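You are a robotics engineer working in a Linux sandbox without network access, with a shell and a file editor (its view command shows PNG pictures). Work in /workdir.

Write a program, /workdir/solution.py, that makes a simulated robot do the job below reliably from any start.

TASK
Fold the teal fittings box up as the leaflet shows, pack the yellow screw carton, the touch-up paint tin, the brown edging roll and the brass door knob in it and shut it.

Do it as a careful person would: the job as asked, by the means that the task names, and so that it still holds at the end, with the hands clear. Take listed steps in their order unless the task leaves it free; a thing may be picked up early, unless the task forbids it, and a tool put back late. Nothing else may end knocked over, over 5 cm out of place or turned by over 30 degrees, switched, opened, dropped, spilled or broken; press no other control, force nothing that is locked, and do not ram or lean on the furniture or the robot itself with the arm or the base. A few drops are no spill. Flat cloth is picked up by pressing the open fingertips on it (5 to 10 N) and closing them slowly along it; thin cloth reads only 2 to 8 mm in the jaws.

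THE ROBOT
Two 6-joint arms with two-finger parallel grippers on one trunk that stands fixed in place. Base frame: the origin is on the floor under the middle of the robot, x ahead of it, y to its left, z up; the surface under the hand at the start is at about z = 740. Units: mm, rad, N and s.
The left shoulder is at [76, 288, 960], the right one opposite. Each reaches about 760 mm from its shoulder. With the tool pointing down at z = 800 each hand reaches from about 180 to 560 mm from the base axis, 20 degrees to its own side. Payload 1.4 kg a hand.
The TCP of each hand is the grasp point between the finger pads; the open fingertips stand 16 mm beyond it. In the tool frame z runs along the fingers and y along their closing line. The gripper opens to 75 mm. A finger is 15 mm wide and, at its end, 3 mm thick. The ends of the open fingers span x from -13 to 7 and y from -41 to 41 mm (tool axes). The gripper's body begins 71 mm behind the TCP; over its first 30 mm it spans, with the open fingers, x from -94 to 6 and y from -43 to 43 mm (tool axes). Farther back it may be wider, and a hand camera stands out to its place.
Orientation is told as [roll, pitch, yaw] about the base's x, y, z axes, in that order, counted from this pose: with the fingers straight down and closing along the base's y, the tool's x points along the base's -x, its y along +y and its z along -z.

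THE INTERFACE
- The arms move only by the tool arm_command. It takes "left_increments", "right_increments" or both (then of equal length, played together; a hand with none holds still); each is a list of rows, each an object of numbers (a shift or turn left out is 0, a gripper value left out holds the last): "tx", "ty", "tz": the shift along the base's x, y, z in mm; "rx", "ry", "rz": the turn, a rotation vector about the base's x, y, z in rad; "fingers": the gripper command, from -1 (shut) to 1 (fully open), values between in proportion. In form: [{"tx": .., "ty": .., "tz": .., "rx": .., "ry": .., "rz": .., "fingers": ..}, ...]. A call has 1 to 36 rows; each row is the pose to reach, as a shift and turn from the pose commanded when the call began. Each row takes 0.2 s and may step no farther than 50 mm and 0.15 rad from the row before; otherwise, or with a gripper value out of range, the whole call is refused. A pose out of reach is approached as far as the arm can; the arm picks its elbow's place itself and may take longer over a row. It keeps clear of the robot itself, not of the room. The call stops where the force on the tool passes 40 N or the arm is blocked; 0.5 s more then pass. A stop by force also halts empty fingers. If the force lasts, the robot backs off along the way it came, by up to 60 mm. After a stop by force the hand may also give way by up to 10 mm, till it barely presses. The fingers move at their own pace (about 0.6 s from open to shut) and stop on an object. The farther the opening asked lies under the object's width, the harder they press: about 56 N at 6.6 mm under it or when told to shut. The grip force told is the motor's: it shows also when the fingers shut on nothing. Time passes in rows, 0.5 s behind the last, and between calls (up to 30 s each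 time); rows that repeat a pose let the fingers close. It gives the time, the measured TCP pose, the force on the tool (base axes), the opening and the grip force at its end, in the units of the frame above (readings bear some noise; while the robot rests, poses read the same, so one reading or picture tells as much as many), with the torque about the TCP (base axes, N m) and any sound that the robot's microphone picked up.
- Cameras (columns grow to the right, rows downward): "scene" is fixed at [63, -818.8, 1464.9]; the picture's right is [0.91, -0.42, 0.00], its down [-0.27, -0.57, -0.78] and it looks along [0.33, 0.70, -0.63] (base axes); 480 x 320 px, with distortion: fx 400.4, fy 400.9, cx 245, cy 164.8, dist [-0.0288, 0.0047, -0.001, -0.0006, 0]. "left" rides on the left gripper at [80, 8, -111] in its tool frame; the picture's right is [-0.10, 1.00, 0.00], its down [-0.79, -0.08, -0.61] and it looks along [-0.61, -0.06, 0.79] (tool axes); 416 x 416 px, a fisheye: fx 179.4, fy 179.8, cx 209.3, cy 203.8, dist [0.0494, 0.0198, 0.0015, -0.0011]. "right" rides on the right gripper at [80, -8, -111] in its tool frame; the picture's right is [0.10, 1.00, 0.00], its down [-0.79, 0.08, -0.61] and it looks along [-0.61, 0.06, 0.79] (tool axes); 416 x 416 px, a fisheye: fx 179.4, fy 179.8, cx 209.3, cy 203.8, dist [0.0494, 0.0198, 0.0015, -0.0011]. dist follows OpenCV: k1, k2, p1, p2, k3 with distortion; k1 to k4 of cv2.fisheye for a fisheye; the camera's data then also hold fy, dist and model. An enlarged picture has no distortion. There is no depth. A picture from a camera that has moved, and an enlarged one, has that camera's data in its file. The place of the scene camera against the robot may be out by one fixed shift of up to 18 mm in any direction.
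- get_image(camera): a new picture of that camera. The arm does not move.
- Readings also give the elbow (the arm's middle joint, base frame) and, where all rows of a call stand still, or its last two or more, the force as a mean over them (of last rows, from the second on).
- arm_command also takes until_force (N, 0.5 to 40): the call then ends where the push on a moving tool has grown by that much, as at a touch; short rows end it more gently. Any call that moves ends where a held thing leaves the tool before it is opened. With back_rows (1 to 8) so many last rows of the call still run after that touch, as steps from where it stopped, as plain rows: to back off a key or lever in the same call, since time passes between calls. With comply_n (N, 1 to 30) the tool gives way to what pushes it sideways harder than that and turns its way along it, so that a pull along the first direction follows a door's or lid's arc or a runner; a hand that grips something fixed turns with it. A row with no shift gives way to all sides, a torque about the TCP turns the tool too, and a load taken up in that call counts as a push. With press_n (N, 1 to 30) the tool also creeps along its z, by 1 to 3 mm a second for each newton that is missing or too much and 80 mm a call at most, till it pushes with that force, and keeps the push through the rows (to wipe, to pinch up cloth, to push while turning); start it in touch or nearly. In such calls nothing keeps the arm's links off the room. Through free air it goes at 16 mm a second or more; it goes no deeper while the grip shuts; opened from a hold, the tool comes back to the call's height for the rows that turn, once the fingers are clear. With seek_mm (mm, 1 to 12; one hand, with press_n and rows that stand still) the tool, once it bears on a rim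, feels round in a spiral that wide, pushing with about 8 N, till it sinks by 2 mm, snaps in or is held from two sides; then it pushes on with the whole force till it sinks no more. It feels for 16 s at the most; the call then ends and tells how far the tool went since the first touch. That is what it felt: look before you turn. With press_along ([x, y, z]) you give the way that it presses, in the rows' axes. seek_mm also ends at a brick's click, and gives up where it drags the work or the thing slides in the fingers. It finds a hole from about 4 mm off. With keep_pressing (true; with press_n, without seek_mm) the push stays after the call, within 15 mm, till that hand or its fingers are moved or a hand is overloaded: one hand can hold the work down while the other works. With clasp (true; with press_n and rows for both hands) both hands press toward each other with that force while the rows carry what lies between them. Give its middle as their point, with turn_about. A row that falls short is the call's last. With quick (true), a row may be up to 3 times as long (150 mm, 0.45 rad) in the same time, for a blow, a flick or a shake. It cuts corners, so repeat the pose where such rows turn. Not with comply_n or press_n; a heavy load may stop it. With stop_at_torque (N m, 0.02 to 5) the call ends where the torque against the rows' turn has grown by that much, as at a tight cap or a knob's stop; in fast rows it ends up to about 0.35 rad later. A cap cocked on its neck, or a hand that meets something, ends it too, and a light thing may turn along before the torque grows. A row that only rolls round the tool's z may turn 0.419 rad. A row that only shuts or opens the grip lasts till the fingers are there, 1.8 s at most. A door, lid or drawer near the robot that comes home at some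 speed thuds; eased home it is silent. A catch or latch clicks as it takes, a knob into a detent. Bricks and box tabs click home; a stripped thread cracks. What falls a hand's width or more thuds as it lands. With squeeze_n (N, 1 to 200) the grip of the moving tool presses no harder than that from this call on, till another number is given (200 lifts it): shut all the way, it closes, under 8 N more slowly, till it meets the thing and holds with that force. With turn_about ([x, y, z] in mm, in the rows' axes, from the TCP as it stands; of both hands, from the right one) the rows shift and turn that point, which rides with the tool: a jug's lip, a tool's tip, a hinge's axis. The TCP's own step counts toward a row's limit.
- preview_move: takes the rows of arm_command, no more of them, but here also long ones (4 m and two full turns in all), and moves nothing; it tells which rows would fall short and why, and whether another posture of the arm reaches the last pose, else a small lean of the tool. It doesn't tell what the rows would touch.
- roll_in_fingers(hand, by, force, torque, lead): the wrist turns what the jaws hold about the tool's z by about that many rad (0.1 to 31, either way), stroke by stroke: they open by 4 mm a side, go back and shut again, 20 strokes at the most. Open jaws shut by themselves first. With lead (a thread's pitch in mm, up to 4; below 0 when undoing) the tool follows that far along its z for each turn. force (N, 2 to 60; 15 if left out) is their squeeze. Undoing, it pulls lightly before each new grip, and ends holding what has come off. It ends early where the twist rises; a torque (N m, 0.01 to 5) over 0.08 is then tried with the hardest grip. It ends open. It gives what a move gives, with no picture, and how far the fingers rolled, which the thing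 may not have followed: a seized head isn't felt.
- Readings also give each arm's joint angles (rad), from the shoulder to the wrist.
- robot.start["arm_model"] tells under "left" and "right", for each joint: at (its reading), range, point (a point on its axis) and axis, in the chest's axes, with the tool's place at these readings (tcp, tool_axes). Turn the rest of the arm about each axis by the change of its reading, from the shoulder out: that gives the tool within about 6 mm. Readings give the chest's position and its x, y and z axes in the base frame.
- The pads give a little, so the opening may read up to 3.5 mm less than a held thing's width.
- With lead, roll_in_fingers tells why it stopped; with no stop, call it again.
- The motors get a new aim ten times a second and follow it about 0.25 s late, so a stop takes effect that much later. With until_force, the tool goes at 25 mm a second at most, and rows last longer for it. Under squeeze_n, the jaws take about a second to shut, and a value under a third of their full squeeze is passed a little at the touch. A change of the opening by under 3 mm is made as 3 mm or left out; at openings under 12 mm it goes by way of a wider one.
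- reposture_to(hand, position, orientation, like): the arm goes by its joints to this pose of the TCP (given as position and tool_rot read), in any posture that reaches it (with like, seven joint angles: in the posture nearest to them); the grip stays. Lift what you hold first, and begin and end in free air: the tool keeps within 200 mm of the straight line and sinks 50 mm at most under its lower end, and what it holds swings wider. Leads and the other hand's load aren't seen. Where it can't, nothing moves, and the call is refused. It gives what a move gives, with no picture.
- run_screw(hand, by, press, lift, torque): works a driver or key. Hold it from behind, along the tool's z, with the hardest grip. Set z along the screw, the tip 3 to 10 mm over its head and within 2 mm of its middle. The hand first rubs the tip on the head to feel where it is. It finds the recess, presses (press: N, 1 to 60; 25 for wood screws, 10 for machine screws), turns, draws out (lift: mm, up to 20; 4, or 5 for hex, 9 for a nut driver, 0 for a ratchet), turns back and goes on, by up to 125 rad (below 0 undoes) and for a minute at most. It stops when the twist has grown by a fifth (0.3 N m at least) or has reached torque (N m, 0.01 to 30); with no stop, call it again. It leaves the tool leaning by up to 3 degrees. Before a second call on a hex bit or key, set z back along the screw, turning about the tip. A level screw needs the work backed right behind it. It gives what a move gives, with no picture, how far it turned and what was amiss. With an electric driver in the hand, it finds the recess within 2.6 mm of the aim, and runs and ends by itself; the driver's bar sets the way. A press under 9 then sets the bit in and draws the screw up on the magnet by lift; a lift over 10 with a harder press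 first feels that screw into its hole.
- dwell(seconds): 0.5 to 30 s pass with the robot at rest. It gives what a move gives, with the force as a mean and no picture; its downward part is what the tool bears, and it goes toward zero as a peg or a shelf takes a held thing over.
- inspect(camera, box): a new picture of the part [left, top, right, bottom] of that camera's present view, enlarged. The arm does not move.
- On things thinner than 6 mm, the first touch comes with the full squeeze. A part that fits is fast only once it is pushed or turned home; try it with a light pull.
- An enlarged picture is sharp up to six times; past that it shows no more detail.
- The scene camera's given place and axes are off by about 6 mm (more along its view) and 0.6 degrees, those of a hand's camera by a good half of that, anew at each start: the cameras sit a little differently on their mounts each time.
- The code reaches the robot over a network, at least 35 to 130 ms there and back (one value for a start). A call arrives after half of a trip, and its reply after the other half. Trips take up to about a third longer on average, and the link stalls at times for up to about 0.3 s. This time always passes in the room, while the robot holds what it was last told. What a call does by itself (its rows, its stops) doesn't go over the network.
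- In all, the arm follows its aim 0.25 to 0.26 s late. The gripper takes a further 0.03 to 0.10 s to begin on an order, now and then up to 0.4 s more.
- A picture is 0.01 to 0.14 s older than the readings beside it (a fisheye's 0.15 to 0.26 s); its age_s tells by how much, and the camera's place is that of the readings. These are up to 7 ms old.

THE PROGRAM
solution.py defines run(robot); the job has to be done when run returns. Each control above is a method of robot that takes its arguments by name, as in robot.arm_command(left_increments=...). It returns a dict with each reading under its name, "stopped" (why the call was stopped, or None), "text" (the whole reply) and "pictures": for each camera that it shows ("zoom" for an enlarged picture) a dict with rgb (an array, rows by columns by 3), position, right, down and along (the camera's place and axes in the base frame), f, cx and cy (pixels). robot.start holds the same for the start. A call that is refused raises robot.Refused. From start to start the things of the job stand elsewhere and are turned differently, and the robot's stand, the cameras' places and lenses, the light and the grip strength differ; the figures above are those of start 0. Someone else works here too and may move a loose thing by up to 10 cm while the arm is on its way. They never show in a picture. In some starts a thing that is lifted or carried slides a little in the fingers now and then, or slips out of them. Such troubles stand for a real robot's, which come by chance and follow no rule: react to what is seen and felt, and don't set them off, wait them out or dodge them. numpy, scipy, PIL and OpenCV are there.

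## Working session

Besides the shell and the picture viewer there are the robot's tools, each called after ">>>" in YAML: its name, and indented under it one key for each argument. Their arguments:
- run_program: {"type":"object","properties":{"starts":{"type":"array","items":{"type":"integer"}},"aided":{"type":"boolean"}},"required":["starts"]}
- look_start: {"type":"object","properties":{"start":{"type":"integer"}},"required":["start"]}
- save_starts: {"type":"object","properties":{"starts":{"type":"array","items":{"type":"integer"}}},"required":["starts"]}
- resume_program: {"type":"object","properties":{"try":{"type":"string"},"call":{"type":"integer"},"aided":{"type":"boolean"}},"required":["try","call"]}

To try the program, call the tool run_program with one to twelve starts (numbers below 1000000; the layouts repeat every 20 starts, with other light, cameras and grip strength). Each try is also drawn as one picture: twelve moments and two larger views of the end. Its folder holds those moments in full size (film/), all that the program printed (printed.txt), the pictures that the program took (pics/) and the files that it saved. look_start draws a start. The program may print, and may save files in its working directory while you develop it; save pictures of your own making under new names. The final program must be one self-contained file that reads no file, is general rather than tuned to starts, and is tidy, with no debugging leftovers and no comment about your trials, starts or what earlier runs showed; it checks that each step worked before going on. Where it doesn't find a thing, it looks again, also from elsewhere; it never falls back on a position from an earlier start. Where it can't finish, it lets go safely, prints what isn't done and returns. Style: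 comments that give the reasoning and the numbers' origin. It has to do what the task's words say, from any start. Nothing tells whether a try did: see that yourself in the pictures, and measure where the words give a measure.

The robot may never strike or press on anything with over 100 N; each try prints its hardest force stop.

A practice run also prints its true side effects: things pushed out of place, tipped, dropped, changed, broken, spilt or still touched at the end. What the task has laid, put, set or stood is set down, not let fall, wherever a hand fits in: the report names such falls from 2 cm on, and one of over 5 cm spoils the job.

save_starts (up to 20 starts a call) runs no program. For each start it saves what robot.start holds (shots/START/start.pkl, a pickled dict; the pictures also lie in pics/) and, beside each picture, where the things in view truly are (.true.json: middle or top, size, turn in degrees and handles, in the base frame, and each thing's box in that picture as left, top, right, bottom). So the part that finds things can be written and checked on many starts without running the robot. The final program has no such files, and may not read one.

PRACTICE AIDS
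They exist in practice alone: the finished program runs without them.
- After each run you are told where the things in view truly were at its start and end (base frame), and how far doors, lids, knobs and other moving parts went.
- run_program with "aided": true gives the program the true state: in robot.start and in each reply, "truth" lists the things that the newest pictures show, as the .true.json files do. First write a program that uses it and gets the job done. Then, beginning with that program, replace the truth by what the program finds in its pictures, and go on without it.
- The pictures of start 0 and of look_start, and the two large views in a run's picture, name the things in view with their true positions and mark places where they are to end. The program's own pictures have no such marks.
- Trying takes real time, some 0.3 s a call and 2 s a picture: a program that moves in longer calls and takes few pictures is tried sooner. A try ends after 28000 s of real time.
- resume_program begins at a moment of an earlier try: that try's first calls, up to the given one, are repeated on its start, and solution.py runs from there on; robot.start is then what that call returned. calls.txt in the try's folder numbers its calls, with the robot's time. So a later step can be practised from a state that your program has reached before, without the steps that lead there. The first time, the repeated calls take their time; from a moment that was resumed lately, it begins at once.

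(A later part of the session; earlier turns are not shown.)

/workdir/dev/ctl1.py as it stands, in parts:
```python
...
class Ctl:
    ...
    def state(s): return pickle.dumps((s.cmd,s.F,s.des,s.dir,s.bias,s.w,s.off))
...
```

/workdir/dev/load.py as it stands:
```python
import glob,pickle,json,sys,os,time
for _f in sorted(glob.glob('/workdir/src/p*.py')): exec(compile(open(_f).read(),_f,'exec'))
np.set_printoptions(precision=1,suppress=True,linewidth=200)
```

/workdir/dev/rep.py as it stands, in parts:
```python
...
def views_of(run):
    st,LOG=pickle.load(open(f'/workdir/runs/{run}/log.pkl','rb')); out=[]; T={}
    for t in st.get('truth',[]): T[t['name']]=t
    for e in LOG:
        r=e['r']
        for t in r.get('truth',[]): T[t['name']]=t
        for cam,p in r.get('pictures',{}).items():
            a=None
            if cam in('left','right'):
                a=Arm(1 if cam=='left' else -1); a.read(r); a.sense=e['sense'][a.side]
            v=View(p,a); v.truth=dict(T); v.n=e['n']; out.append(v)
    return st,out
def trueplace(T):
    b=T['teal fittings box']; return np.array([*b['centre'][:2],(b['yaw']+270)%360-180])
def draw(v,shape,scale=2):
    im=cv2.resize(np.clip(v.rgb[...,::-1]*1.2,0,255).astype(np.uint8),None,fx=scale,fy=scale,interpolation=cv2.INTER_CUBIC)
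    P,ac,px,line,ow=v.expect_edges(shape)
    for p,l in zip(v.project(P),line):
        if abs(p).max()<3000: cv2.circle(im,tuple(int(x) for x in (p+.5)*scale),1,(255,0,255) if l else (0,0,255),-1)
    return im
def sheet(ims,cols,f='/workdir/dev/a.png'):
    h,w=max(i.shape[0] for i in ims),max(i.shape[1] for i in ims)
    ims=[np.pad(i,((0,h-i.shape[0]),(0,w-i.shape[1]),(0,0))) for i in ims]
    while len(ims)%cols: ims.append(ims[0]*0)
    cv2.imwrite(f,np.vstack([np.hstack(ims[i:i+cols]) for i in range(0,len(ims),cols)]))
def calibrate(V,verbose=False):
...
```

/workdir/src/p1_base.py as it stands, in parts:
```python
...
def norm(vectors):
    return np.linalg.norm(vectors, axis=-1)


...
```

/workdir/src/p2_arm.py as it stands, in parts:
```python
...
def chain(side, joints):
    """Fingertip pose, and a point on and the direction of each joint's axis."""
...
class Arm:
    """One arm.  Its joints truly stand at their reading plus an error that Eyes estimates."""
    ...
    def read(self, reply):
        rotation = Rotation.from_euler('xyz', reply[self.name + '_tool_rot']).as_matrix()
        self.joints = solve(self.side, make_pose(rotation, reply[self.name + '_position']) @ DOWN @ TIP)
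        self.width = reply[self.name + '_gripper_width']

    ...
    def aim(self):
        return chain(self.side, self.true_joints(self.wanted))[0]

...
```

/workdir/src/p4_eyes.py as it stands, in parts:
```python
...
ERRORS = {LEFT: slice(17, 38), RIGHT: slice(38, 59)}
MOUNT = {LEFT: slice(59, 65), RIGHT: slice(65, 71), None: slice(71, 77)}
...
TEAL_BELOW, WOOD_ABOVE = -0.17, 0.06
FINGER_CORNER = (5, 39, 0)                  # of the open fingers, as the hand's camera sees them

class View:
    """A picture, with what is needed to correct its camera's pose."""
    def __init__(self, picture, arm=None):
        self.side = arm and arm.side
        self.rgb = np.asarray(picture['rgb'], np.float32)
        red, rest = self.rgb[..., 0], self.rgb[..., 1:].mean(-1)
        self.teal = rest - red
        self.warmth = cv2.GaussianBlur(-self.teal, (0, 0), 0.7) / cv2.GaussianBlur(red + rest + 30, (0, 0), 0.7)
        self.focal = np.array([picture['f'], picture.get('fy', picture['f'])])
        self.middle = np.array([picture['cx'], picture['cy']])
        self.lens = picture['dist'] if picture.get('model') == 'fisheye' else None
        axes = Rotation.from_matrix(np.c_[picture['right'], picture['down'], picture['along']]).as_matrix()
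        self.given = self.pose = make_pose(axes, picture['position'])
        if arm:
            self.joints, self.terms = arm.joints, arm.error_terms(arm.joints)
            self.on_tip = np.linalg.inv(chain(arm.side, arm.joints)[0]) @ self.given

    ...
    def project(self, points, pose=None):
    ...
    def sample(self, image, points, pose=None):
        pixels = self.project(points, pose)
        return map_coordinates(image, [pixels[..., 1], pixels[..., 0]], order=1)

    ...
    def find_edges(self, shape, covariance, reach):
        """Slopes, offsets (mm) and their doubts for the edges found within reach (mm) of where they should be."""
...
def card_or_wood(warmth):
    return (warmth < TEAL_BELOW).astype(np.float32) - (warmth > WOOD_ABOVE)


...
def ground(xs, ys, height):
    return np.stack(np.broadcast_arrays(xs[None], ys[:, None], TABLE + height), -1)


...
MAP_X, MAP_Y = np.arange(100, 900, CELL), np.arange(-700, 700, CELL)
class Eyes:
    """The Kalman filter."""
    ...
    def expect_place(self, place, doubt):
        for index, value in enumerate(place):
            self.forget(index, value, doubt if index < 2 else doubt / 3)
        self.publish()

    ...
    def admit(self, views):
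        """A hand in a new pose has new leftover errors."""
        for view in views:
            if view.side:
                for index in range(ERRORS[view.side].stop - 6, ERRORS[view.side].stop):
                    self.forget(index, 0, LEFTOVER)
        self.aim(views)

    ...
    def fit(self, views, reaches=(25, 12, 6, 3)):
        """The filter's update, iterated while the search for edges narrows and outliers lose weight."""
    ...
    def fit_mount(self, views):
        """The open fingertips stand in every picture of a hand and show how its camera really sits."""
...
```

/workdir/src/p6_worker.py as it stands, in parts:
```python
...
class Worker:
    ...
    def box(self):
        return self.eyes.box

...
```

View /workdir/dev/a.png

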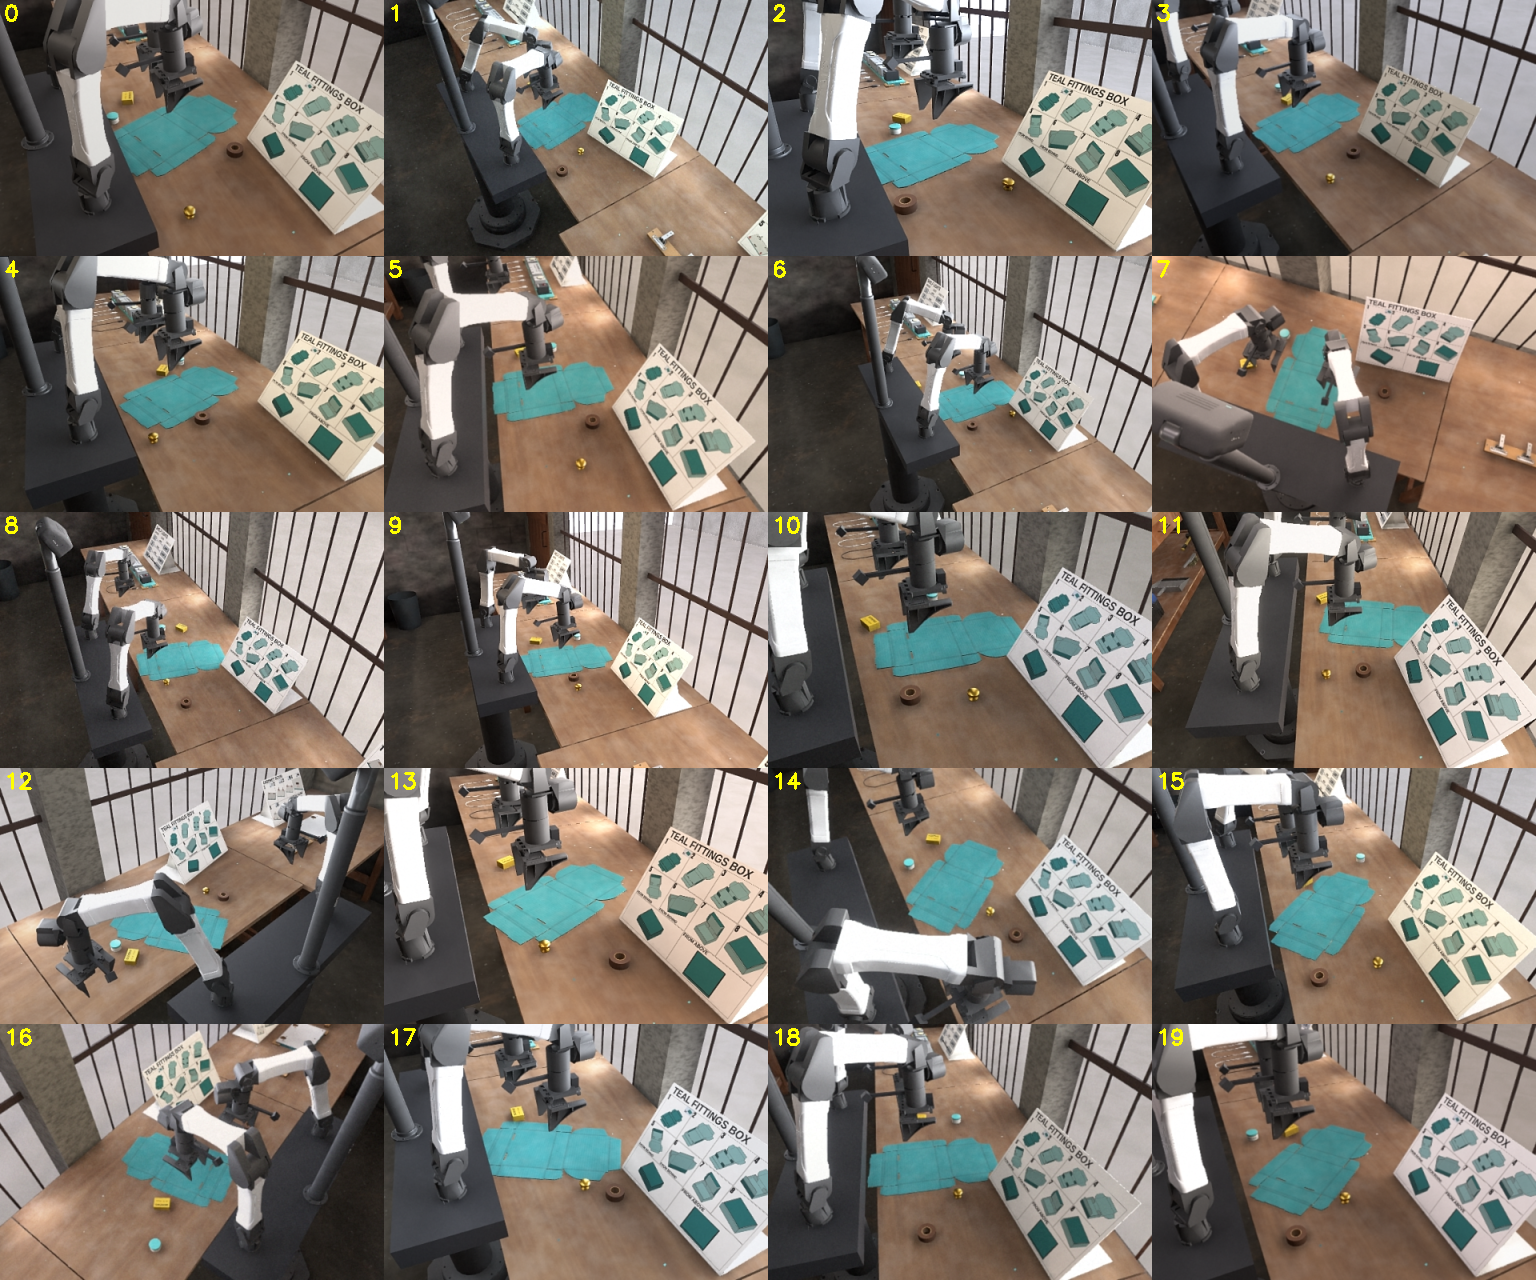

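```bash
cd /workdir; python3 - <<'E'
s=open('dev/rep.py').read()
s=s.replace("        r=e['r']\n","        r=e['r']\n        if 'left_position' in r: last=r\n").replace("a.read(r)","a.read(last)").replace("out=[]; T={}","out=[]; T={}; last=st")
open('dev/rep.py','w').write(s)
E
python3 - <<'E'
exec(open('dev/rep.py').read())
st,V=views_of('039_start0'); print(trueplace(V[0].truth)); print(np.std([v.on_tip[:3,3] for v in V[:12]],0).round(2).tolist())
E=calibrate(V,True)
for s in(1,-1): print(E.state[ERRORS[s]][:15]*1000,E.state[MOUNT[s]]*[1,1,1,1e3,1e3,1e3])
E.aim(V); sheet([draw(v,E.box,1) for v in V[:12]],4)
E
```

```text
[331.  -7.  19.]
[0.34, 0.49, 0.2]
search [316.   0.  18.]
0 1 [322.7  -9.4  15.4] [177   0] [-0.1 -0.   4.3] left [ 0.  -0.1 -0.1  0.  -0.1 -0. ] 0.06
1 1 [330.8 -11.6  15.7] [182   0] [ 3.9 -4.6 -3.1] left [ 0.1  0.8  0.1 -0.5  0.5  0.7] 0.05
2 1 [334.9 -12.8  18.5] [106   0] [-7.3 -6.2 -1.4] left [-1.3 -1.1 -0.   0.4 -1.9  0.5] 0.05
3 1 [334.5 -12.4  18.4] [84  0] [-0.6 -0.9  0.7] left [ 0.  -0.2 -0.   0.1 -0.6  0.5] 0.04
4 1 [332.8 -13.6  18.2] [115   1] [ 0.3 -1.5  0.2] left [ 0.1 -1.2 -0.5  0.8 -3.7  0.5] 0.04
5 1 [331.7 -14.   18. ] [134   2] [-0.7  0.9 -1.6] left [ 1.2  1.8  1.2  0.3  2.9 -1.7] 0.05
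6 1 [330.9 -14.2  17.7] [121   0] [-0.4 -0.  -1.3] left [-0.6  1.3  0.8 -0.5  2.6 -2.3] 0.05
7 1 [332.5 -14.   18.1] [103   2] [ 1.5  1.2 -2.7] left [ 1.6  2.5  1.1 -0.5  4.2  1. ] 0.05
8 1 [332.7 -13.2  18.3] [146   0] [ 0.7  2.5 -1.7] left [ 1.5  3.2  1.5 -0.8  7.2 -1.9] 0.04
9 1 [332.9 -13.2  18.3] [143   1] [-0.2  0.5 -0.9] left [ 0.7  0.6  0.7 -0.   1.4 -0.8] 0.04
10 1 [333.  -13.3  18.3] [158   0] [-0.9  0.6 -0.5] left [ 0.4  1.7  1.4 -0.8  2.6  0.3] 0.04
11 1 [333.1 -13.7  18.4] [143   1] [ 0.6 -0.4 -0. ] left [-0.2  0.   0.4  2.1 -7.7 -0.7] 0.04
12 -1 [337.3 -10.1  19.1] [162   2] [4.1 3.1 1.7] left [ 0.1 -0.1 -0.1 -0.2 -0.2 -0. ] 0.05
13 -1 [341.8  -6.2  19.9] [152   3] [ 5.3  5.5 -4.7] left [ 0.5  1.   0.8  0.  -0.7  0.2] 0.04
14 -1 [340.7  -6.9  19.7] [84  3] [-2.   1.6  0.2] left [ 0.8 -0.8 -0.6 -0.2  1.3 -1. ] 0.04
15 -1 [341.   -6.5  19.8] [72  3] [ 1.1 -2.1  1.5] left [-0.7 -1.1 -0.8  0.3  0.   0.1] 0.04
16 -1 [340.3  -7.   19.6] [78  4] [-0.9  0.3  0.3] left [-0.2 -0.7 -0.8 -0.3  1.1 -0.9] 0.04
17 -1 [340.   -7.2  19.5] [136   5] [-3.6 -2.5  0.5] left [-0.7  0.1  1.3  1.3  0.4 -0.6] 0.05
18 -1 [339.9  -7.1  19.5] [118   3] [-0.4  0.2 -0.1] left [0.7 0.  0.2 0.2 0.6 0.1] 0.04
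19 -1 [340.4  -6.5  19.6] [87  3] [-0.5  0.3 -1. ] left [-0.6  0.8  1.   0.1 -1.4 -0.7] 0.04
20 -1 [340.3  -6.3  19.6] [91  1] [-0.5 -1.  -2.2] left [-0.3  3.4  2.5  0.1 -3.4  1.6] 0.04
21 -1 [340.4  -6.3  19.6] [139   0] [-0.7 -0.1 -0.9] left [ 0.   0.8  1.3  1.1 -0.8  0.1] 0.04
22 -1 [340.3  -6.2  19.5] [149   2] [-0.8 -1.   0.1] left [-0.7  0.5  1.   0.3 -2.5 -0.2] 0.05
23 -1 [340.3  -5.9  19.5] [140   4] [ 1.  -0.1  0. ] left [ 0.2 -0.1 -1.2 -0.1  3.9 -0. ] 0.04
24 None [340.2  -6.2  19.4] [79  2] [ 27.9 -17.1  -8.5] left  0.06
[ 22.2   0.1  -6.8  -7.  -18.2  54.2  -2.4  -0.4  -0.6  -1.8   1.4  -0.5   1.7   8.8   5.2] [ 1.5 -1.1 -3.5  0.7  1.3  2.5]
[ 17.3  -7.1  -9.9 -44.  -32.4  -4.8  -2.   -0.3  -0.4  -1.9  -0.3  -0.8   2.2   8.4   8.4] [ 1.4  1.7  0.2  2.1 -1.7  1.5]
```

```bash
cd /workdir; cat >> dev/rep.py <<'E'
def again(E,V,pin=None):
    N=Eyes(E.arms)
    N.state[:3]=E.state[:3]
    for s in(1,-1): i=ERRORS[s].start; N.state[i:i+6]=E.state[i:i+6]
    if pin is not None: N.expect_place(pin,0.4)
    for s in(1,-1): N.fit_mount([v for v in V if v.side==s])
    N.L=[];N.jump=[]
    for v in V:
        N.admit([v]); N.fit([v],(12,6,3))
        if v.side:
            l=N.state[ERRORS[v.side]][-6:]; N.L.append(l*1000)
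            q=v.joints+v.terms@N.state[ERRORS[v.side]]
            N.jump.append(chain(v.side,q)[0][:3,3]-chain(v.side,q-l)[0][:3,3])
    return N
RUNS=[os.path.basename(f) for f in sorted(glob.glob('/workdir/runs/039_*'))]
E
python3 - <<'E'
exec(open('dev/rep.py').read())
for run in RUNS:
    st,V=views_of(run); tp=trueplace(V[0].truth)
    E=calibrate(V); o=[E.box.place-tp]
    for k in range(2): E=again(E,V); o.append(E.box.place-tp)
    P=again(E,V,tp)
    print(run[9:],*o,'L',np.std(E.L,0),'tip',np.std(E.jump,0),'pinned',np.std(P.jump,0),E.state[MOUNT[1]][:3],P.state[MOUNT[1]][:3])
E
```

```text
0 [9.2 1.  0.5] [9.2 1.2 0.5] [9.2 1.2 0.5] L [1.  1.3 0.9 0.8 3.  1. ] tip [0.4 0.8 0.7] pinned [0.8 0.7 1.1] [ 1.6 -1.1 -3.5] [ 1.7 -1.2 -3.6]
12 [ 4.1 -4.2  0.3] [ 4.1 -4.2  0.3] [ 4.1 -4.2  0.3] L [1.4 1.3 1.4 1.1 2.3 1. ] tip [0.7 0.9 0.8] pinned [0.8 0.7 1. ] [ 0.9  3.2 -2.6] [ 1.1  3.1 -3.5]
14 [-2.7 -8.8 -1.7] [-2.6 -8.8 -1.6] [-2.6 -8.8 -1.6] L [0.9 1.3 0.8 1.  3.  1. ] tip [0.4 0.8 0.6] pinned [0.6 1.3 0.7] [ 0.7 -2.1 -3.4] [ 0.7 -2.3 -3.8]
15 [-2.1 -2.9 -1.1] [-2.1 -3.  -1.1] [-2.1 -3.  -1.1] L [0.9 1.2 0.8 0.9 2.5 1. ] tip [0.4 0.7 0.7] pinned [0.5 0.8 0.6] [ 0.4 -2.7  8.2] [ 0.3 -2.8  7.8]
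16 [-2.4 -0.  -0.1] [-2.4 -0.  -0.1] [-2.4 -0.  -0.1] L [1.  1.4 0.9 0.8 2.6 1. ] tip [0.4 0.7 0.8] pinned [0.4 0.9 0.7] [1.7 0.4 2. ] [1.7 0.4 2.3]
17 [-2.2 -0.1  0.1] [-2.2 -0.1  0.1] [-2.2 -0.1  0.1] L [0.9 1.  0.7 0.5 2.3 0.6] tip [0.4 0.6 0.6] pinned [0.4 0.8 0.6] [-1.2 -0.8  3.7] [-1.2 -0.7  3.8]
2 [-7.8  1.5  0.9] [-7.7  1.6  0.9] [-7.7  1.6  0.9] L [0.8 0.8 0.5 0.6 1.9 0.8] tip [0.3 0.5 0.4] pinned [0.7 1.5 0.6] [-0.3 -1.   0.6] [-0.5 -0.8  1. ]
3 [ 1.2 -9.4 -1.3] [  1.2 -10.1  -1.4] [  1.2 -10.2  -1.5] L [1.  1.1 1.  1.  2.  1. ] tip [0.5 0.7 0.5] pinned [0.8 1.1 0.8] [0.9 0.5 1.8] [1.  0.2 1.3]
7 [-3.2 -1.2  0.4] [-3.2 -1.2  0.5] [-3.2 -1.2  0.5] L [1.  1.  0.8 0.9 2.5 1.1] tip [0.5 0.7 0.5] pinned [0.4 1.1 0.5] [1.  2.1 2.6] [1.  2.1 2.6]
8 [-4.8  5.5  0.4] [-4.7  5.6  0.4] [-4.7  5.6  0.4] L [0.9 1.  0.9 0.7 2.7 1. ] tip [0.4 0.7 0.6] pinned [0.7 1.3 0.8] [ 2.5 -2.   5.3] [ 2.2 -2.   6. ]
```

```bash
cd /workdir; python3 - <<'E'
exec(open('dev/rep.py').read())
LL=[];JJ=[];MM=[];ER=[]
for run in RUNS:
    st,V=views_of(run); E=again(calibrate(V),V); LL.append(E.L); JJ.append(E.jump); MM+=[E.state[MOUNT[s]]*[1,1,1,1e3,1e3,1e3] for s in(1,-1)]; ER+=[E.state[ERRORS[s]][:15]*1e3 for s in(1,-1)]
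LL=np.array(LL);JJ=np.array(JJ)
for i in range(24): print(i,LL[:,i].mean(0),LL[:,i].std(0),JJ[:,i].mean(0),'tau5',np.round(V[i].terms[4,14],2),'dir',V[i].terms[4,10])
print(np.mean(MM,0),np.std(MM,0)); print(np.mean(ER,0),np.std(ER,0))
E
```

```text
0 [-0.  -0.1 -0.   0.   0.  -0. ] [0. 0. 0. 0. 0. 0.] [0. 0. 0.] tau5 0.0 dir -1.0
1 [-0.   0.5  0.  -0.4  0.2  0. ] [0.4 0.3 0.2 0.3 0.5 0.3] [ 0.1 -0.  -0.2] tau5 0.0 dir -0.9730046348091314
2 [-1.1 -0.5  0.4  0.5 -1.1  0.6] [0.2 0.5 0.2 0.3 0.6 0.3] [-0.3 -0.7  0.1] tau5 -0.02 dir 1.0
3 [-0.9 -0.3 -0.2  0.1 -1.4  0.4] [0.3 0.5 0.3 0.5 0.4 0.3] [ 0.  -0.6  0.2] tau5 -0.0 dir -1.0
4 [ 0.5 -0.6 -0.2  0.8 -2.8  0.2] [0.6 0.6 0.5 0.4 1.  0.3] [-0.  -0.4  0.3] tau5 0.0 dir -0.9725608885801753
5 [ 0.8  1.5  1.8  0.7  2.1 -0.8] [0.5 0.8 0.4 0.4 0.7 0.8] [-0.7  0.8 -1.3] tau5 0.2 dir -1.0
6 [-1.1  1.3  1.3 -0.3  2.  -1.5] [0.2 0.7 0.2 0.3 0.5 0.8] [-0.5  0.2 -1. ] tau5 -0.02 dir 1.0
7 [-0.3  2.7  0.9 -0.7  2.9  1. ] [0.8 0.7 0.5 0.6 1.5 0.7] [-0.1  0.5 -1.1] tau5 -0.3 dir 1.0
8 [ 1.1  2.4  1.1 -0.3  5.  -1.2] [0.6 0.7 0.4 0.6 1.4 0.8] [ 0.4  1.5 -1.2] tau5 -0.0 dir -0.9999999999999872
9 [ 0.2  0.9  0.1 -0.3  1.1 -0.6] [0.6 0.6 0.5 0.3 0.3 0.3] [-0.   0.3 -0.5] tau5 0.11 dir -0.999999999999963
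10 [ 0.8  1.3  0.3 -0.3  2.  -0.3] [0.5 0.6 0.5 0.6 0.8 0.5] [ 0.2  0.7 -0.4] tau5 0.0 dir 0.9999999999999986
11 [ 0.2  0.4  0.6  2.  -5.9 -1. ] [0.8 0.4 0.6 0.6 1.7 1.1] [ 0.2 -1.1  0.3] tau5 0.18 dir -1.0
12 [-0. -0. -0.  0.  0.  0.] [0. 0. 0. 0. 0. 0.] [ 0. -0.  0.] tau5 0.0 dir -1.0
13 [-0.2  0.8  0.7  0.4 -0.6  0.3] [0.8 0.3 0.3 0.5 0.5 0.4] [-0.2 -0.3 -0.4] tau5 0.0 dir -0.976708976095108
14 [ 1.2 -0.4 -0.1  0.1  1.7 -1.2] [0.4 0.6 0.4 0.2 1.2 1. ] [-0.   0.9  0.2] tau5 0.02 dir -0.9999999999999953
15 [-0.  -0.2 -0.8 -0.7  0.5 -0.6] [0.5 0.6 0.8 0.9 0.4 0.5] [0.5 0.1 0.3] tau5 -0.0 dir 0.9999999999999996
16 [-0.3 -0.3 -0.5 -0.1  0.7 -0.7] [0.7 0.6 0.7 0.9 0.8 0.7] [ 0.2 -0.   0.2] tau5 -0.0 dir 0.9725608885797357
17 [-1.1  1.1  1.8  0.8 -0.6  0.4] [0.6 0.6 0.6 0.9 1.4 0.7] [-0.7 -0.7 -1. ] tau5 -0.2 dir 1.0
18 [ 1.4  1.   1.1 -0.  -0.   0.6] [1.3 0.7 0.6 0.3 1.  1. ] [-0.8  0.3 -0.8] tau5 0.02 dir -1.0
19 [ 1.   2.3  1.  -0.8 -1.5 -0.8] [1.2 0.6 0.7 0.8 1.2 0.5] [-0.4 -0.1 -1.1] tau5 0.3 dir -1.0
20 [-0.1  2.5  2.   0.6 -3.4  1.1] [0.4 0.8 0.8 0.6 1.3 0.8] [-0.5 -1.3 -1.4] tau5 0.0 dir 0.9999999999999886
21 [ 0.1  1.6  0.4 -0.1 -0.9 -0.3] [0.5 0.8 0.5 0.9 0.7 0.7] [-0.3 -0.2 -0.8] tau5 -0.11 dir 1.0
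22 [-1.3 -0.1  0.4  0.6 -2.6  0.5] [0.5 0.7 0.7 0.5 0.8 0.6] [ 0.3 -0.9  0.1] tau5 0.0 dir -0.9999999999999978
23 [-0.5  0.5 -0.1  0.9  3.4  0.2] [0.8 0.9 0.5 0.6 1.1 1. ] [0.2 0.4 0.2] tau5 -0.18 dir 1.0
[ 0.1  0.1  2.4 -2.1  1.3  0.5] [1.4 1.8 3.3 3.3 2.4 2.3]
[-2.  -3.6 -4.4  5.6  0.3 14.7 -2.4 -0.8 -0.6 -1.6 -0.  -0.5  2.1  7.8  7.3] [18.3  5.3  7.  24.7 23.2 45.1  0.4  0.4  0.3  0.5  0.8  0.4  0.4  0.9  1.6]
```

```bash
cd /workdir; python3 - <<'E'
exec(open('dev/rep.py').read())
for run in RUNS:
    st,V=views_of(run); E=again(calibrate(V),V); o=[]
    for side in(1,-1):
      AA=[];bb=[]
      for v in V:
        if v.side!=side: continue
        E.admit([v]); E.fit([v],(6,3))
        J,e,d=v.find_edges(E.box,E.covariance,3); ok=abs(e)<1.5*d; J,e,d=J[ok][:,MOUNT[side]],e[ok],d[ok]
        px=np.sqrt(d**2-1)/0.8; X=np.c_[np.ones(len(e)),px,e]/d[:,None]; J=J/d[:,None]
        X=X-J@np.linalg.lstsq(J,X,rcond=None)[0]; AA.append(X)
      X=np.vstack(AA); o+=[np.linalg.lstsq(X[:,:2],X[:,2],rcond=None)[0].round(2).tolist(),np.linalg.lstsq(X[:,1:2],X[:,2],rcond=None)[0].round(2).tolist(),X[:,2].std().round(2)]
    print(run,*o)
M=[]
for k in range(20):
    st=pickle.load(open(f'shots/{k}/start.pkl','rb'))
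    for s in(1,-1):
        a=Arm(s); a.read(st); v=View(st['pictures'][a.name],a); E=Eyes({s:a}); E.fit_mount([v]); M.append(E.state[MOUNT[s]][:3])
print(np.mean(M,0),np.median(M,0),np.std(M,0))
E
```

```text
039_start0 [0.09, 0.09] [0.14] 0.26 [0.06, 0.1] [0.13] 0.25
039_start12 [-0.11, 0.11] [0.06] 0.25 [0.11, 0.07] [0.11] 0.35
039_start14 [0.05, 0.05] [0.08] 0.23 [0.36, -0.09] [0.05] 0.28
039_start15 [0.17, 0.13] [0.22] 0.31 [0.56, -0.18] [0.13] 0.26
039_start16 [0.1, 0.02] [0.07] 0.23 [0.16, 0.05] [0.11] 0.28
039_start17 [0.15, -0.08] [-0.0] 0.27 [-0.1, 0.22] [0.16] 0.26
039_start2 [0.07, 0.09] [0.13] 0.25 [0.11, 0.02] [0.07] 0.25
039_start3 [0.39, -0.13] [0.05] 0.27 [0.08, 0.0] [0.04] 0.23
039_start7 [0.22, -0.03] [0.1] 0.26 [0.16, -0.05] [0.03] 0.25
039_start8 [-0.02, 0.03] [0.02] 0.24 [0.1, -0.03] [0.02] 0.26
[0.4 0.6 2.3] [0.5 0.3 2.1] [1.8 1.9 3.7]
```

```bash
cd /workdir; sed -i "s/self.middle = np.array(\[picture\['cx'\], picture\['cy'\]\])/self.middle = np.array([picture['cx'], picture['cy']]) - 0.5     # pixel 0 has its middle at 0.5/; s/FINGER_CORNER = (5, 39, 0)  /FINGER_CORNER = (5, 39.6, 0)/" src/p4_eyes.py; python3 - <<'E'
exec(open('dev/rep.py').read())
LL=[];JJ=[];MM=[];ER=[]
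for run in RUNS:
    st,V=views_of(run); E=again(calibrate(V),V); LL.append(E.L); JJ.append(E.jump); MM+=[E.state[MOUNT[s]]*[1,1,1,1e3,1e3,1e3] for s in(1,-1)]; ER+=[E.state[ERRORS[s]][:15]*1e3 for s in(1,-1)]
    print(E.box.place-trueplace(V[0].truth),end=' ')
LL=np.array(LL);JJ=np.array(JJ); print(); print(JJ.mean(0).T); print(JJ.std((0,1)))
print(np.mean(MM,0),np.std(MM,0)); print(np.mean(ER,0),np.std(ER,0))
st,V=views_of('039_start8'); E=calibrate(V); E.aim(V); sheet([draw(v,E.box,1) for v in V[12:24]],4)
E
```

```text
[9.1 1.3 0.5] [ 3.8 -3.7  0.3] [-2.8 -8.4 -1.6] [-2.4 -2.8 -1. ] [-2.7  0.2 -0. ] [-2.4 -0.1  0.2] [-7.8  1.7  1. ] [  1.  -10.   -1.4] [-3.3 -1.   0.5] [-4.9  5.7  0.4] 
[[ 0.   0.1 -0.   0.   0.  -0.4 -0.2  0.3  0.3 -0.  -0.1  0.3  0.  -0.2  0.1  0.2  0.2 -0.6 -0.4 -0.  -0.5 -0.4  0.1  0.3]
 [ 0.   0.1 -0.5 -0.3 -0.6  0.6  0.3  0.9  1.4  0.4  0.7 -1.1 -0.  -0.2  0.8  0.1  0.1 -0.5  0.2 -0.6 -1.3 -0.3 -0.8  0.4]
 [ 0.  -0.2  0.3  0.3  0.3 -1.  -0.7 -0.9 -1.3 -0.5 -0.5  0.3  0.  -0.3  0.3  0.2  0.2 -0.8 -0.5 -0.8 -1.4 -0.7 -0.1  0.2]]
[0.4 0.7 0.6]
[-0.1  0.1  1.5 -0.6 -0.2  0.2] [1.4 1.9 3.2 3.4 2.5 2.4]
[-1.6 -1.5 -5.   4.7 -0.2 14.4 -2.4 -0.9 -0.6 -1.5 -0.  -0.6  2.1  7.4  7.1] [18.1  5.1  6.5 24.4 23.1 45.3  0.3  0.4  0.3  0.4  0.8  0.4  0.4  0.9  1.5]
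```

View /workdir/dev/a.png

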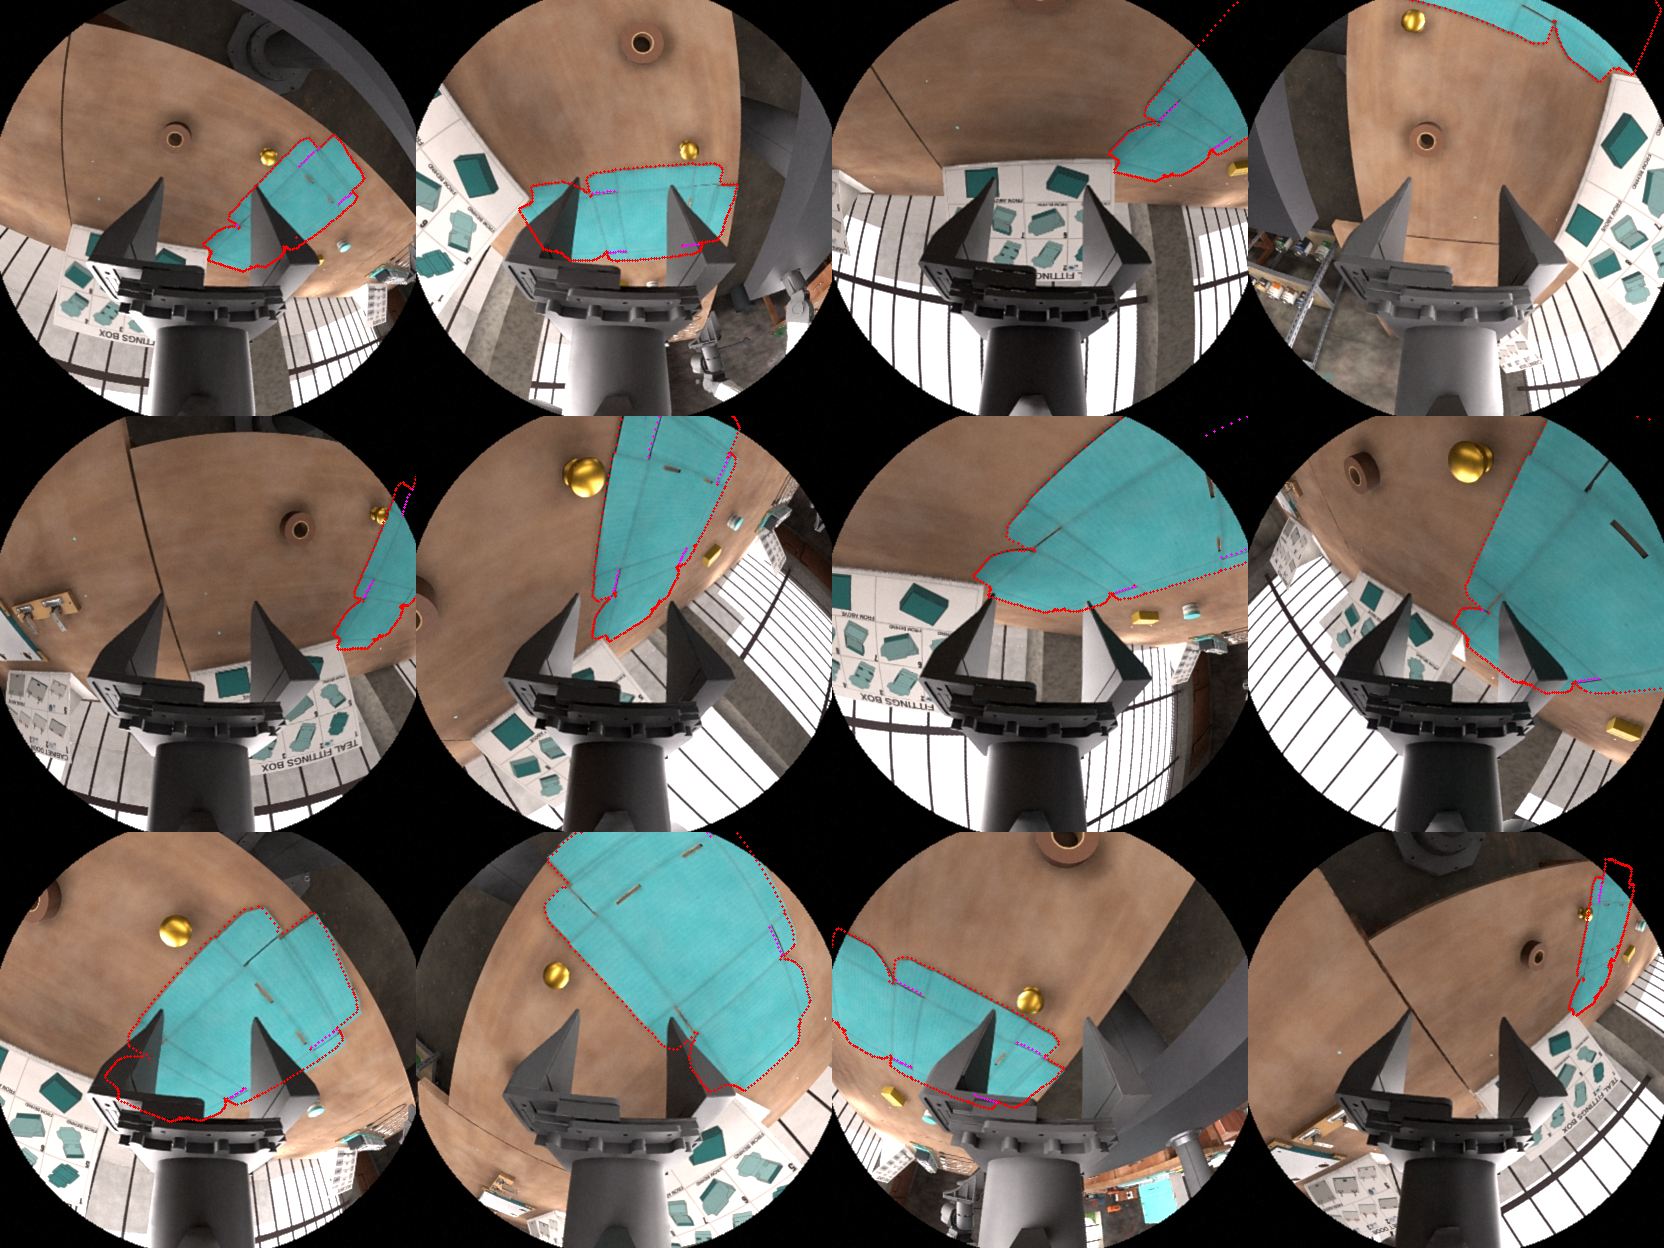

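```bash
cd /workdir; python3 - <<'E'
exec(open('dev/rep.py').read())
ims=[];D={}
for run in RUNS:
    st,V=views_of(run); E=calibrate(V)
    for s in(1,-1): E.state[ERRORS[s]][-6:]=0
    E.aim(V); D[run]=(V,E)
    H=[v for i,v in enumerate(V[:24]) if i%12<5]
    G=ground(MAP_X,MAP_Y,0); W=np.array([card_or_wood(v.sample(v.warmth,G)) for v in H])
    im=np.dstack([np.clip((W>0).sum(0)*60,0,255),np.clip((W<0).sum(0)*40,0,255),((W<0).sum(0)>0)*120]).astype(np.uint8)
    ims.append(np.ascontiguousarray(im.transpose(1,0,2)[::-1,::-1]))
pickle.dump(D,open('/tmp/D.pkl','wb'))
sheet(ims,4)
ims=[]
for run in RUNS[:8]:
    V,E=D[run]; T=V[-1].truth
    for n in('yellow screw carton','touch-up paint tin','brown edging roll','brass door knob'):
        c=np.array(T[n]['centre']); ok=[v for v in V[:24] if norm(v.project(c)-[208,130])<120 and v.project(c)[1]<200]
        ok=sorted(ok,key=lambda v:norm(v.eye-c))
        for v in (ok[0],ok[-1]) if ok else (V[0],V[0]):
            a=np.arange(-60,60,1.); g=ground(c[0]+a,c[1]+a,c[2]-740); ims.append(np.dstack([v.sample(v.rgb[...,k],g) for k in(2,1,0)]).astype(np.uint8))
sheet(ims,8,'dev/b.png')
E
```

```text
(no output)
```

View /workdir/dev/a.png

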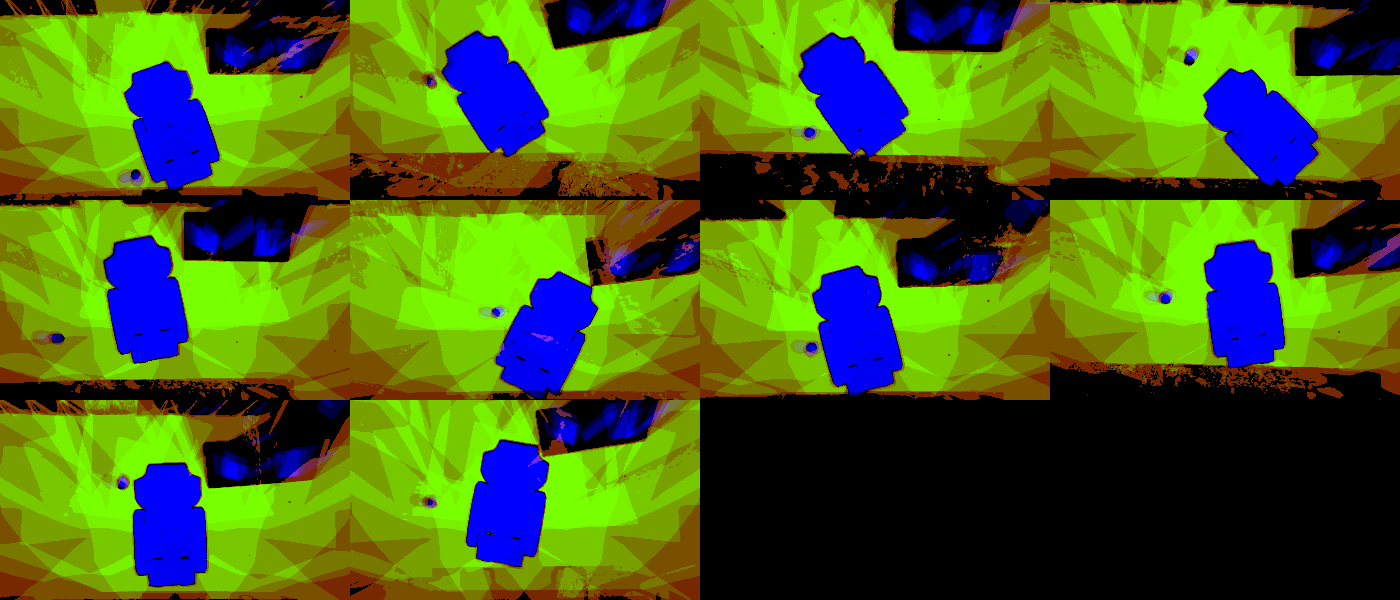

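View /workdir/dev/b.png

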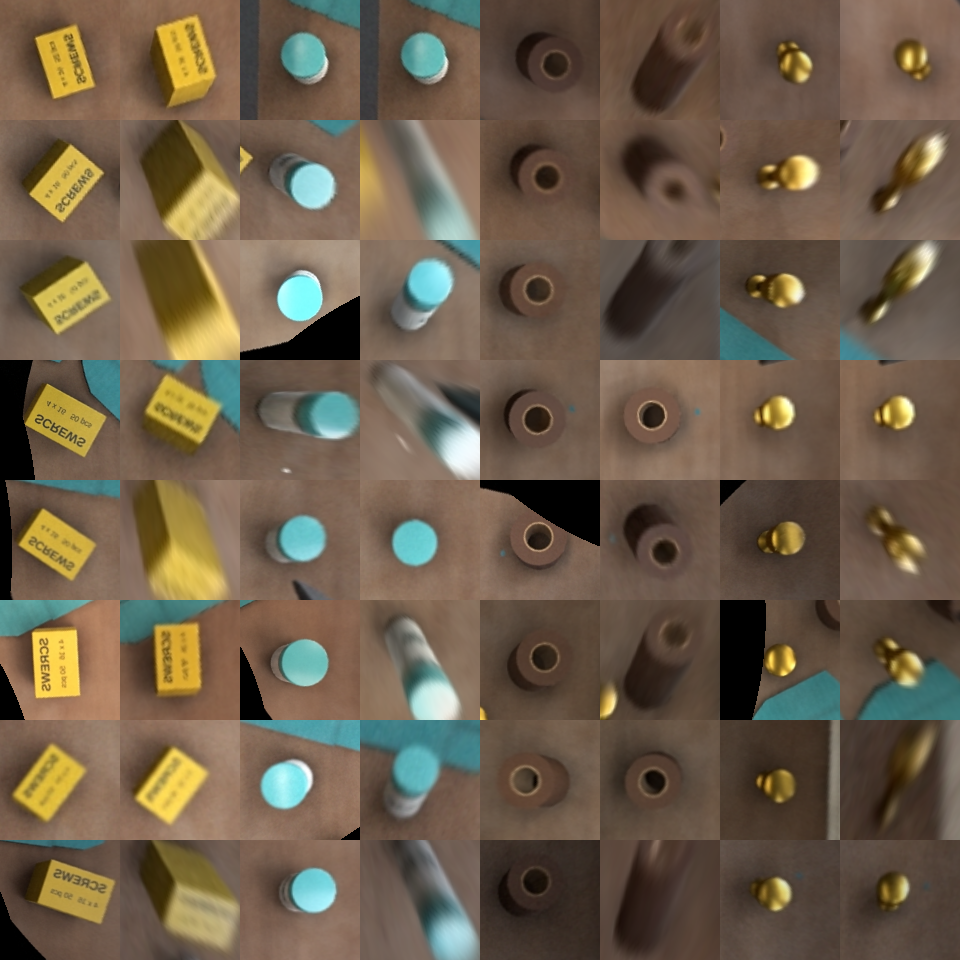

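```bash
cd /workdir; python3 - <<'E'
exec(open('dev/rep.py').read())
W=[]
for k in range(20):
    st=pickle.load(open(f'shots/{k}/start.pkl','rb')); o=[]
    for c in('left','right','scene'):
        rgb=cv2.blur(st['pictures'][c]['rgb'].astype(np.float32),(5,5)).reshape(-1,3); w=(rgb[:,0]-rgb[:,1:].mean(1))/(rgb[:,0]+rgb[:,1:].mean(1)+30)
        m=(w>0.06)&(rgb[:,0]>70); wood=np.median(rgb[m],0); t=np.median(rgb[w<-0.18],0) if (w<-0.18).sum()>50 else np.zeros(3)
        g=np.array([130,103,85])/wood; g/=g[1]; t2=t*g
        o+=[m.mean().round(2),wood.astype(int),np.round((t[0]-t[1:].mean())/(t[0]+t[1:].mean()+30),2),np.round((t2[0]-t2[1:].mean())/(t2[0]+t2[1:].mean()+30),2),'|']
    print(k,*o)
E
```

```text
0 0.33 [129  98  76] -0.28 -0.3 | 0.28 [117  93  80] -0.31 -0.3 | 0.3 [124  94  74] -0.27 -0.3 |
1 0.32 [147 115  94] -0.3 -0.3 | 0.24 [113  90  73] -0.3 -0.3 | 0.25 [158 134 111] -0.31 -0.28 |
2 0.31 [131 104  87] -0.3 -0.3 | 0.34 [103  84  68] -0.31 -0.3 | 0.25 [133 107  89] -0.31 -0.3 |
3 0.3 [150 119 101] -0.3 -0.29 | 0.25 [103  85  74] -0.33 -0.3 | 0.31 [124 100  85] -0.31 -0.29 |
4 0.33 [137 111  91] -0.31 -0.3 | 0.3 [93 74 59] -0.3 -0.3 | 0.35 [134 105  82] -0.28 -0.3 |
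5 0.28 [139 115  93] -0.31 -0.29 | 0.37 [161 120  93] -0.26 -0.3 | 0.39 [148 113  88] -0.25 -0.28 |
6 0.35 [159 127 100] -0.3 -0.3 | 0.38 [149 118  96] -0.3 -0.3 | 0.19 [158 129 105] -0.29 -0.28 |
7 0.3 [126  96  73] -0.27 -0.3 | 0.37 [122  92  71] -0.27 -0.3 | 0.59 [169 126  98] -0.24 -0.27 |
8 0.32 [179 136 107] -0.26 -0.29 | 0.26 [123  93  74] -0.28 -0.3 | 0.22 [147 116  95] -0.28 -0.28 |
9 0.26 [130 100  80] -0.28 -0.3 | 0.38 [140 105  83] -0.27 -0.3 | 0.28 [168 130 104] -0.27 -0.29 |
10 0.32 [125  99  81] -0.3 -0.3 | 0.33 [99 79 66] -0.31 -0.3 | 0.31 [122  98  79] -0.3 -0.3 |
11 0.44 [161 123  94] -0.24 -0.27 | 0.33 [135 106  84] -0.29 -0.3 | 0.37 [145 114  88] -0.26 -0.28 |
12 0.23 [148 121 100] -0.3 -0.29 | 0.3 [151 116  92] -0.27 -0.29 | 0.25 [160 131 109] -0.29 -0.27 |
13 0.29 [147 113  90] -0.28 -0.3 | 0.31 [124  96  76] -0.28 -0.3 | 0.43 [173 136 108] -0.27 -0.28 |
14 0.27 [139 118 101] -0.34 -0.3 | 0.27 [137 109  88] -0.3 -0.3 | 0.25 [150 122  99] -0.3 -0.29 |
15 0.27 [115  94  78] -0.32 -0.3 | 0.26 [138 113  94] -0.31 -0.3 | 0.28 [142 112  89] -0.29 -0.3 |
16 0.31 [132 105  87] -0.31 -0.3 | 0.29 [122  99  84] -0.31 -0.3 | 0.39 [141 111  91] -0.29 -0.29 |
17 0.35 [134 101  80] -0.26 -0.29 | 0.32 [121  97  76] -0.3 -0.3 | 0.29 [150 122 101] -0.31 -0.29 |
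18 0.28 [105  82  67] -0.3 -0.3 | 0.27 [126 102  86] -0.31 -0.3 | 0.25 [124  97  79] -0.29 -0.3 |
19 0.31 [118  90  70] -0.28 -0.3 | 0.4 [158 119  93] -0.25 -0.28 | 0.35 [120  92  74] -0.27 -0.29 |
```

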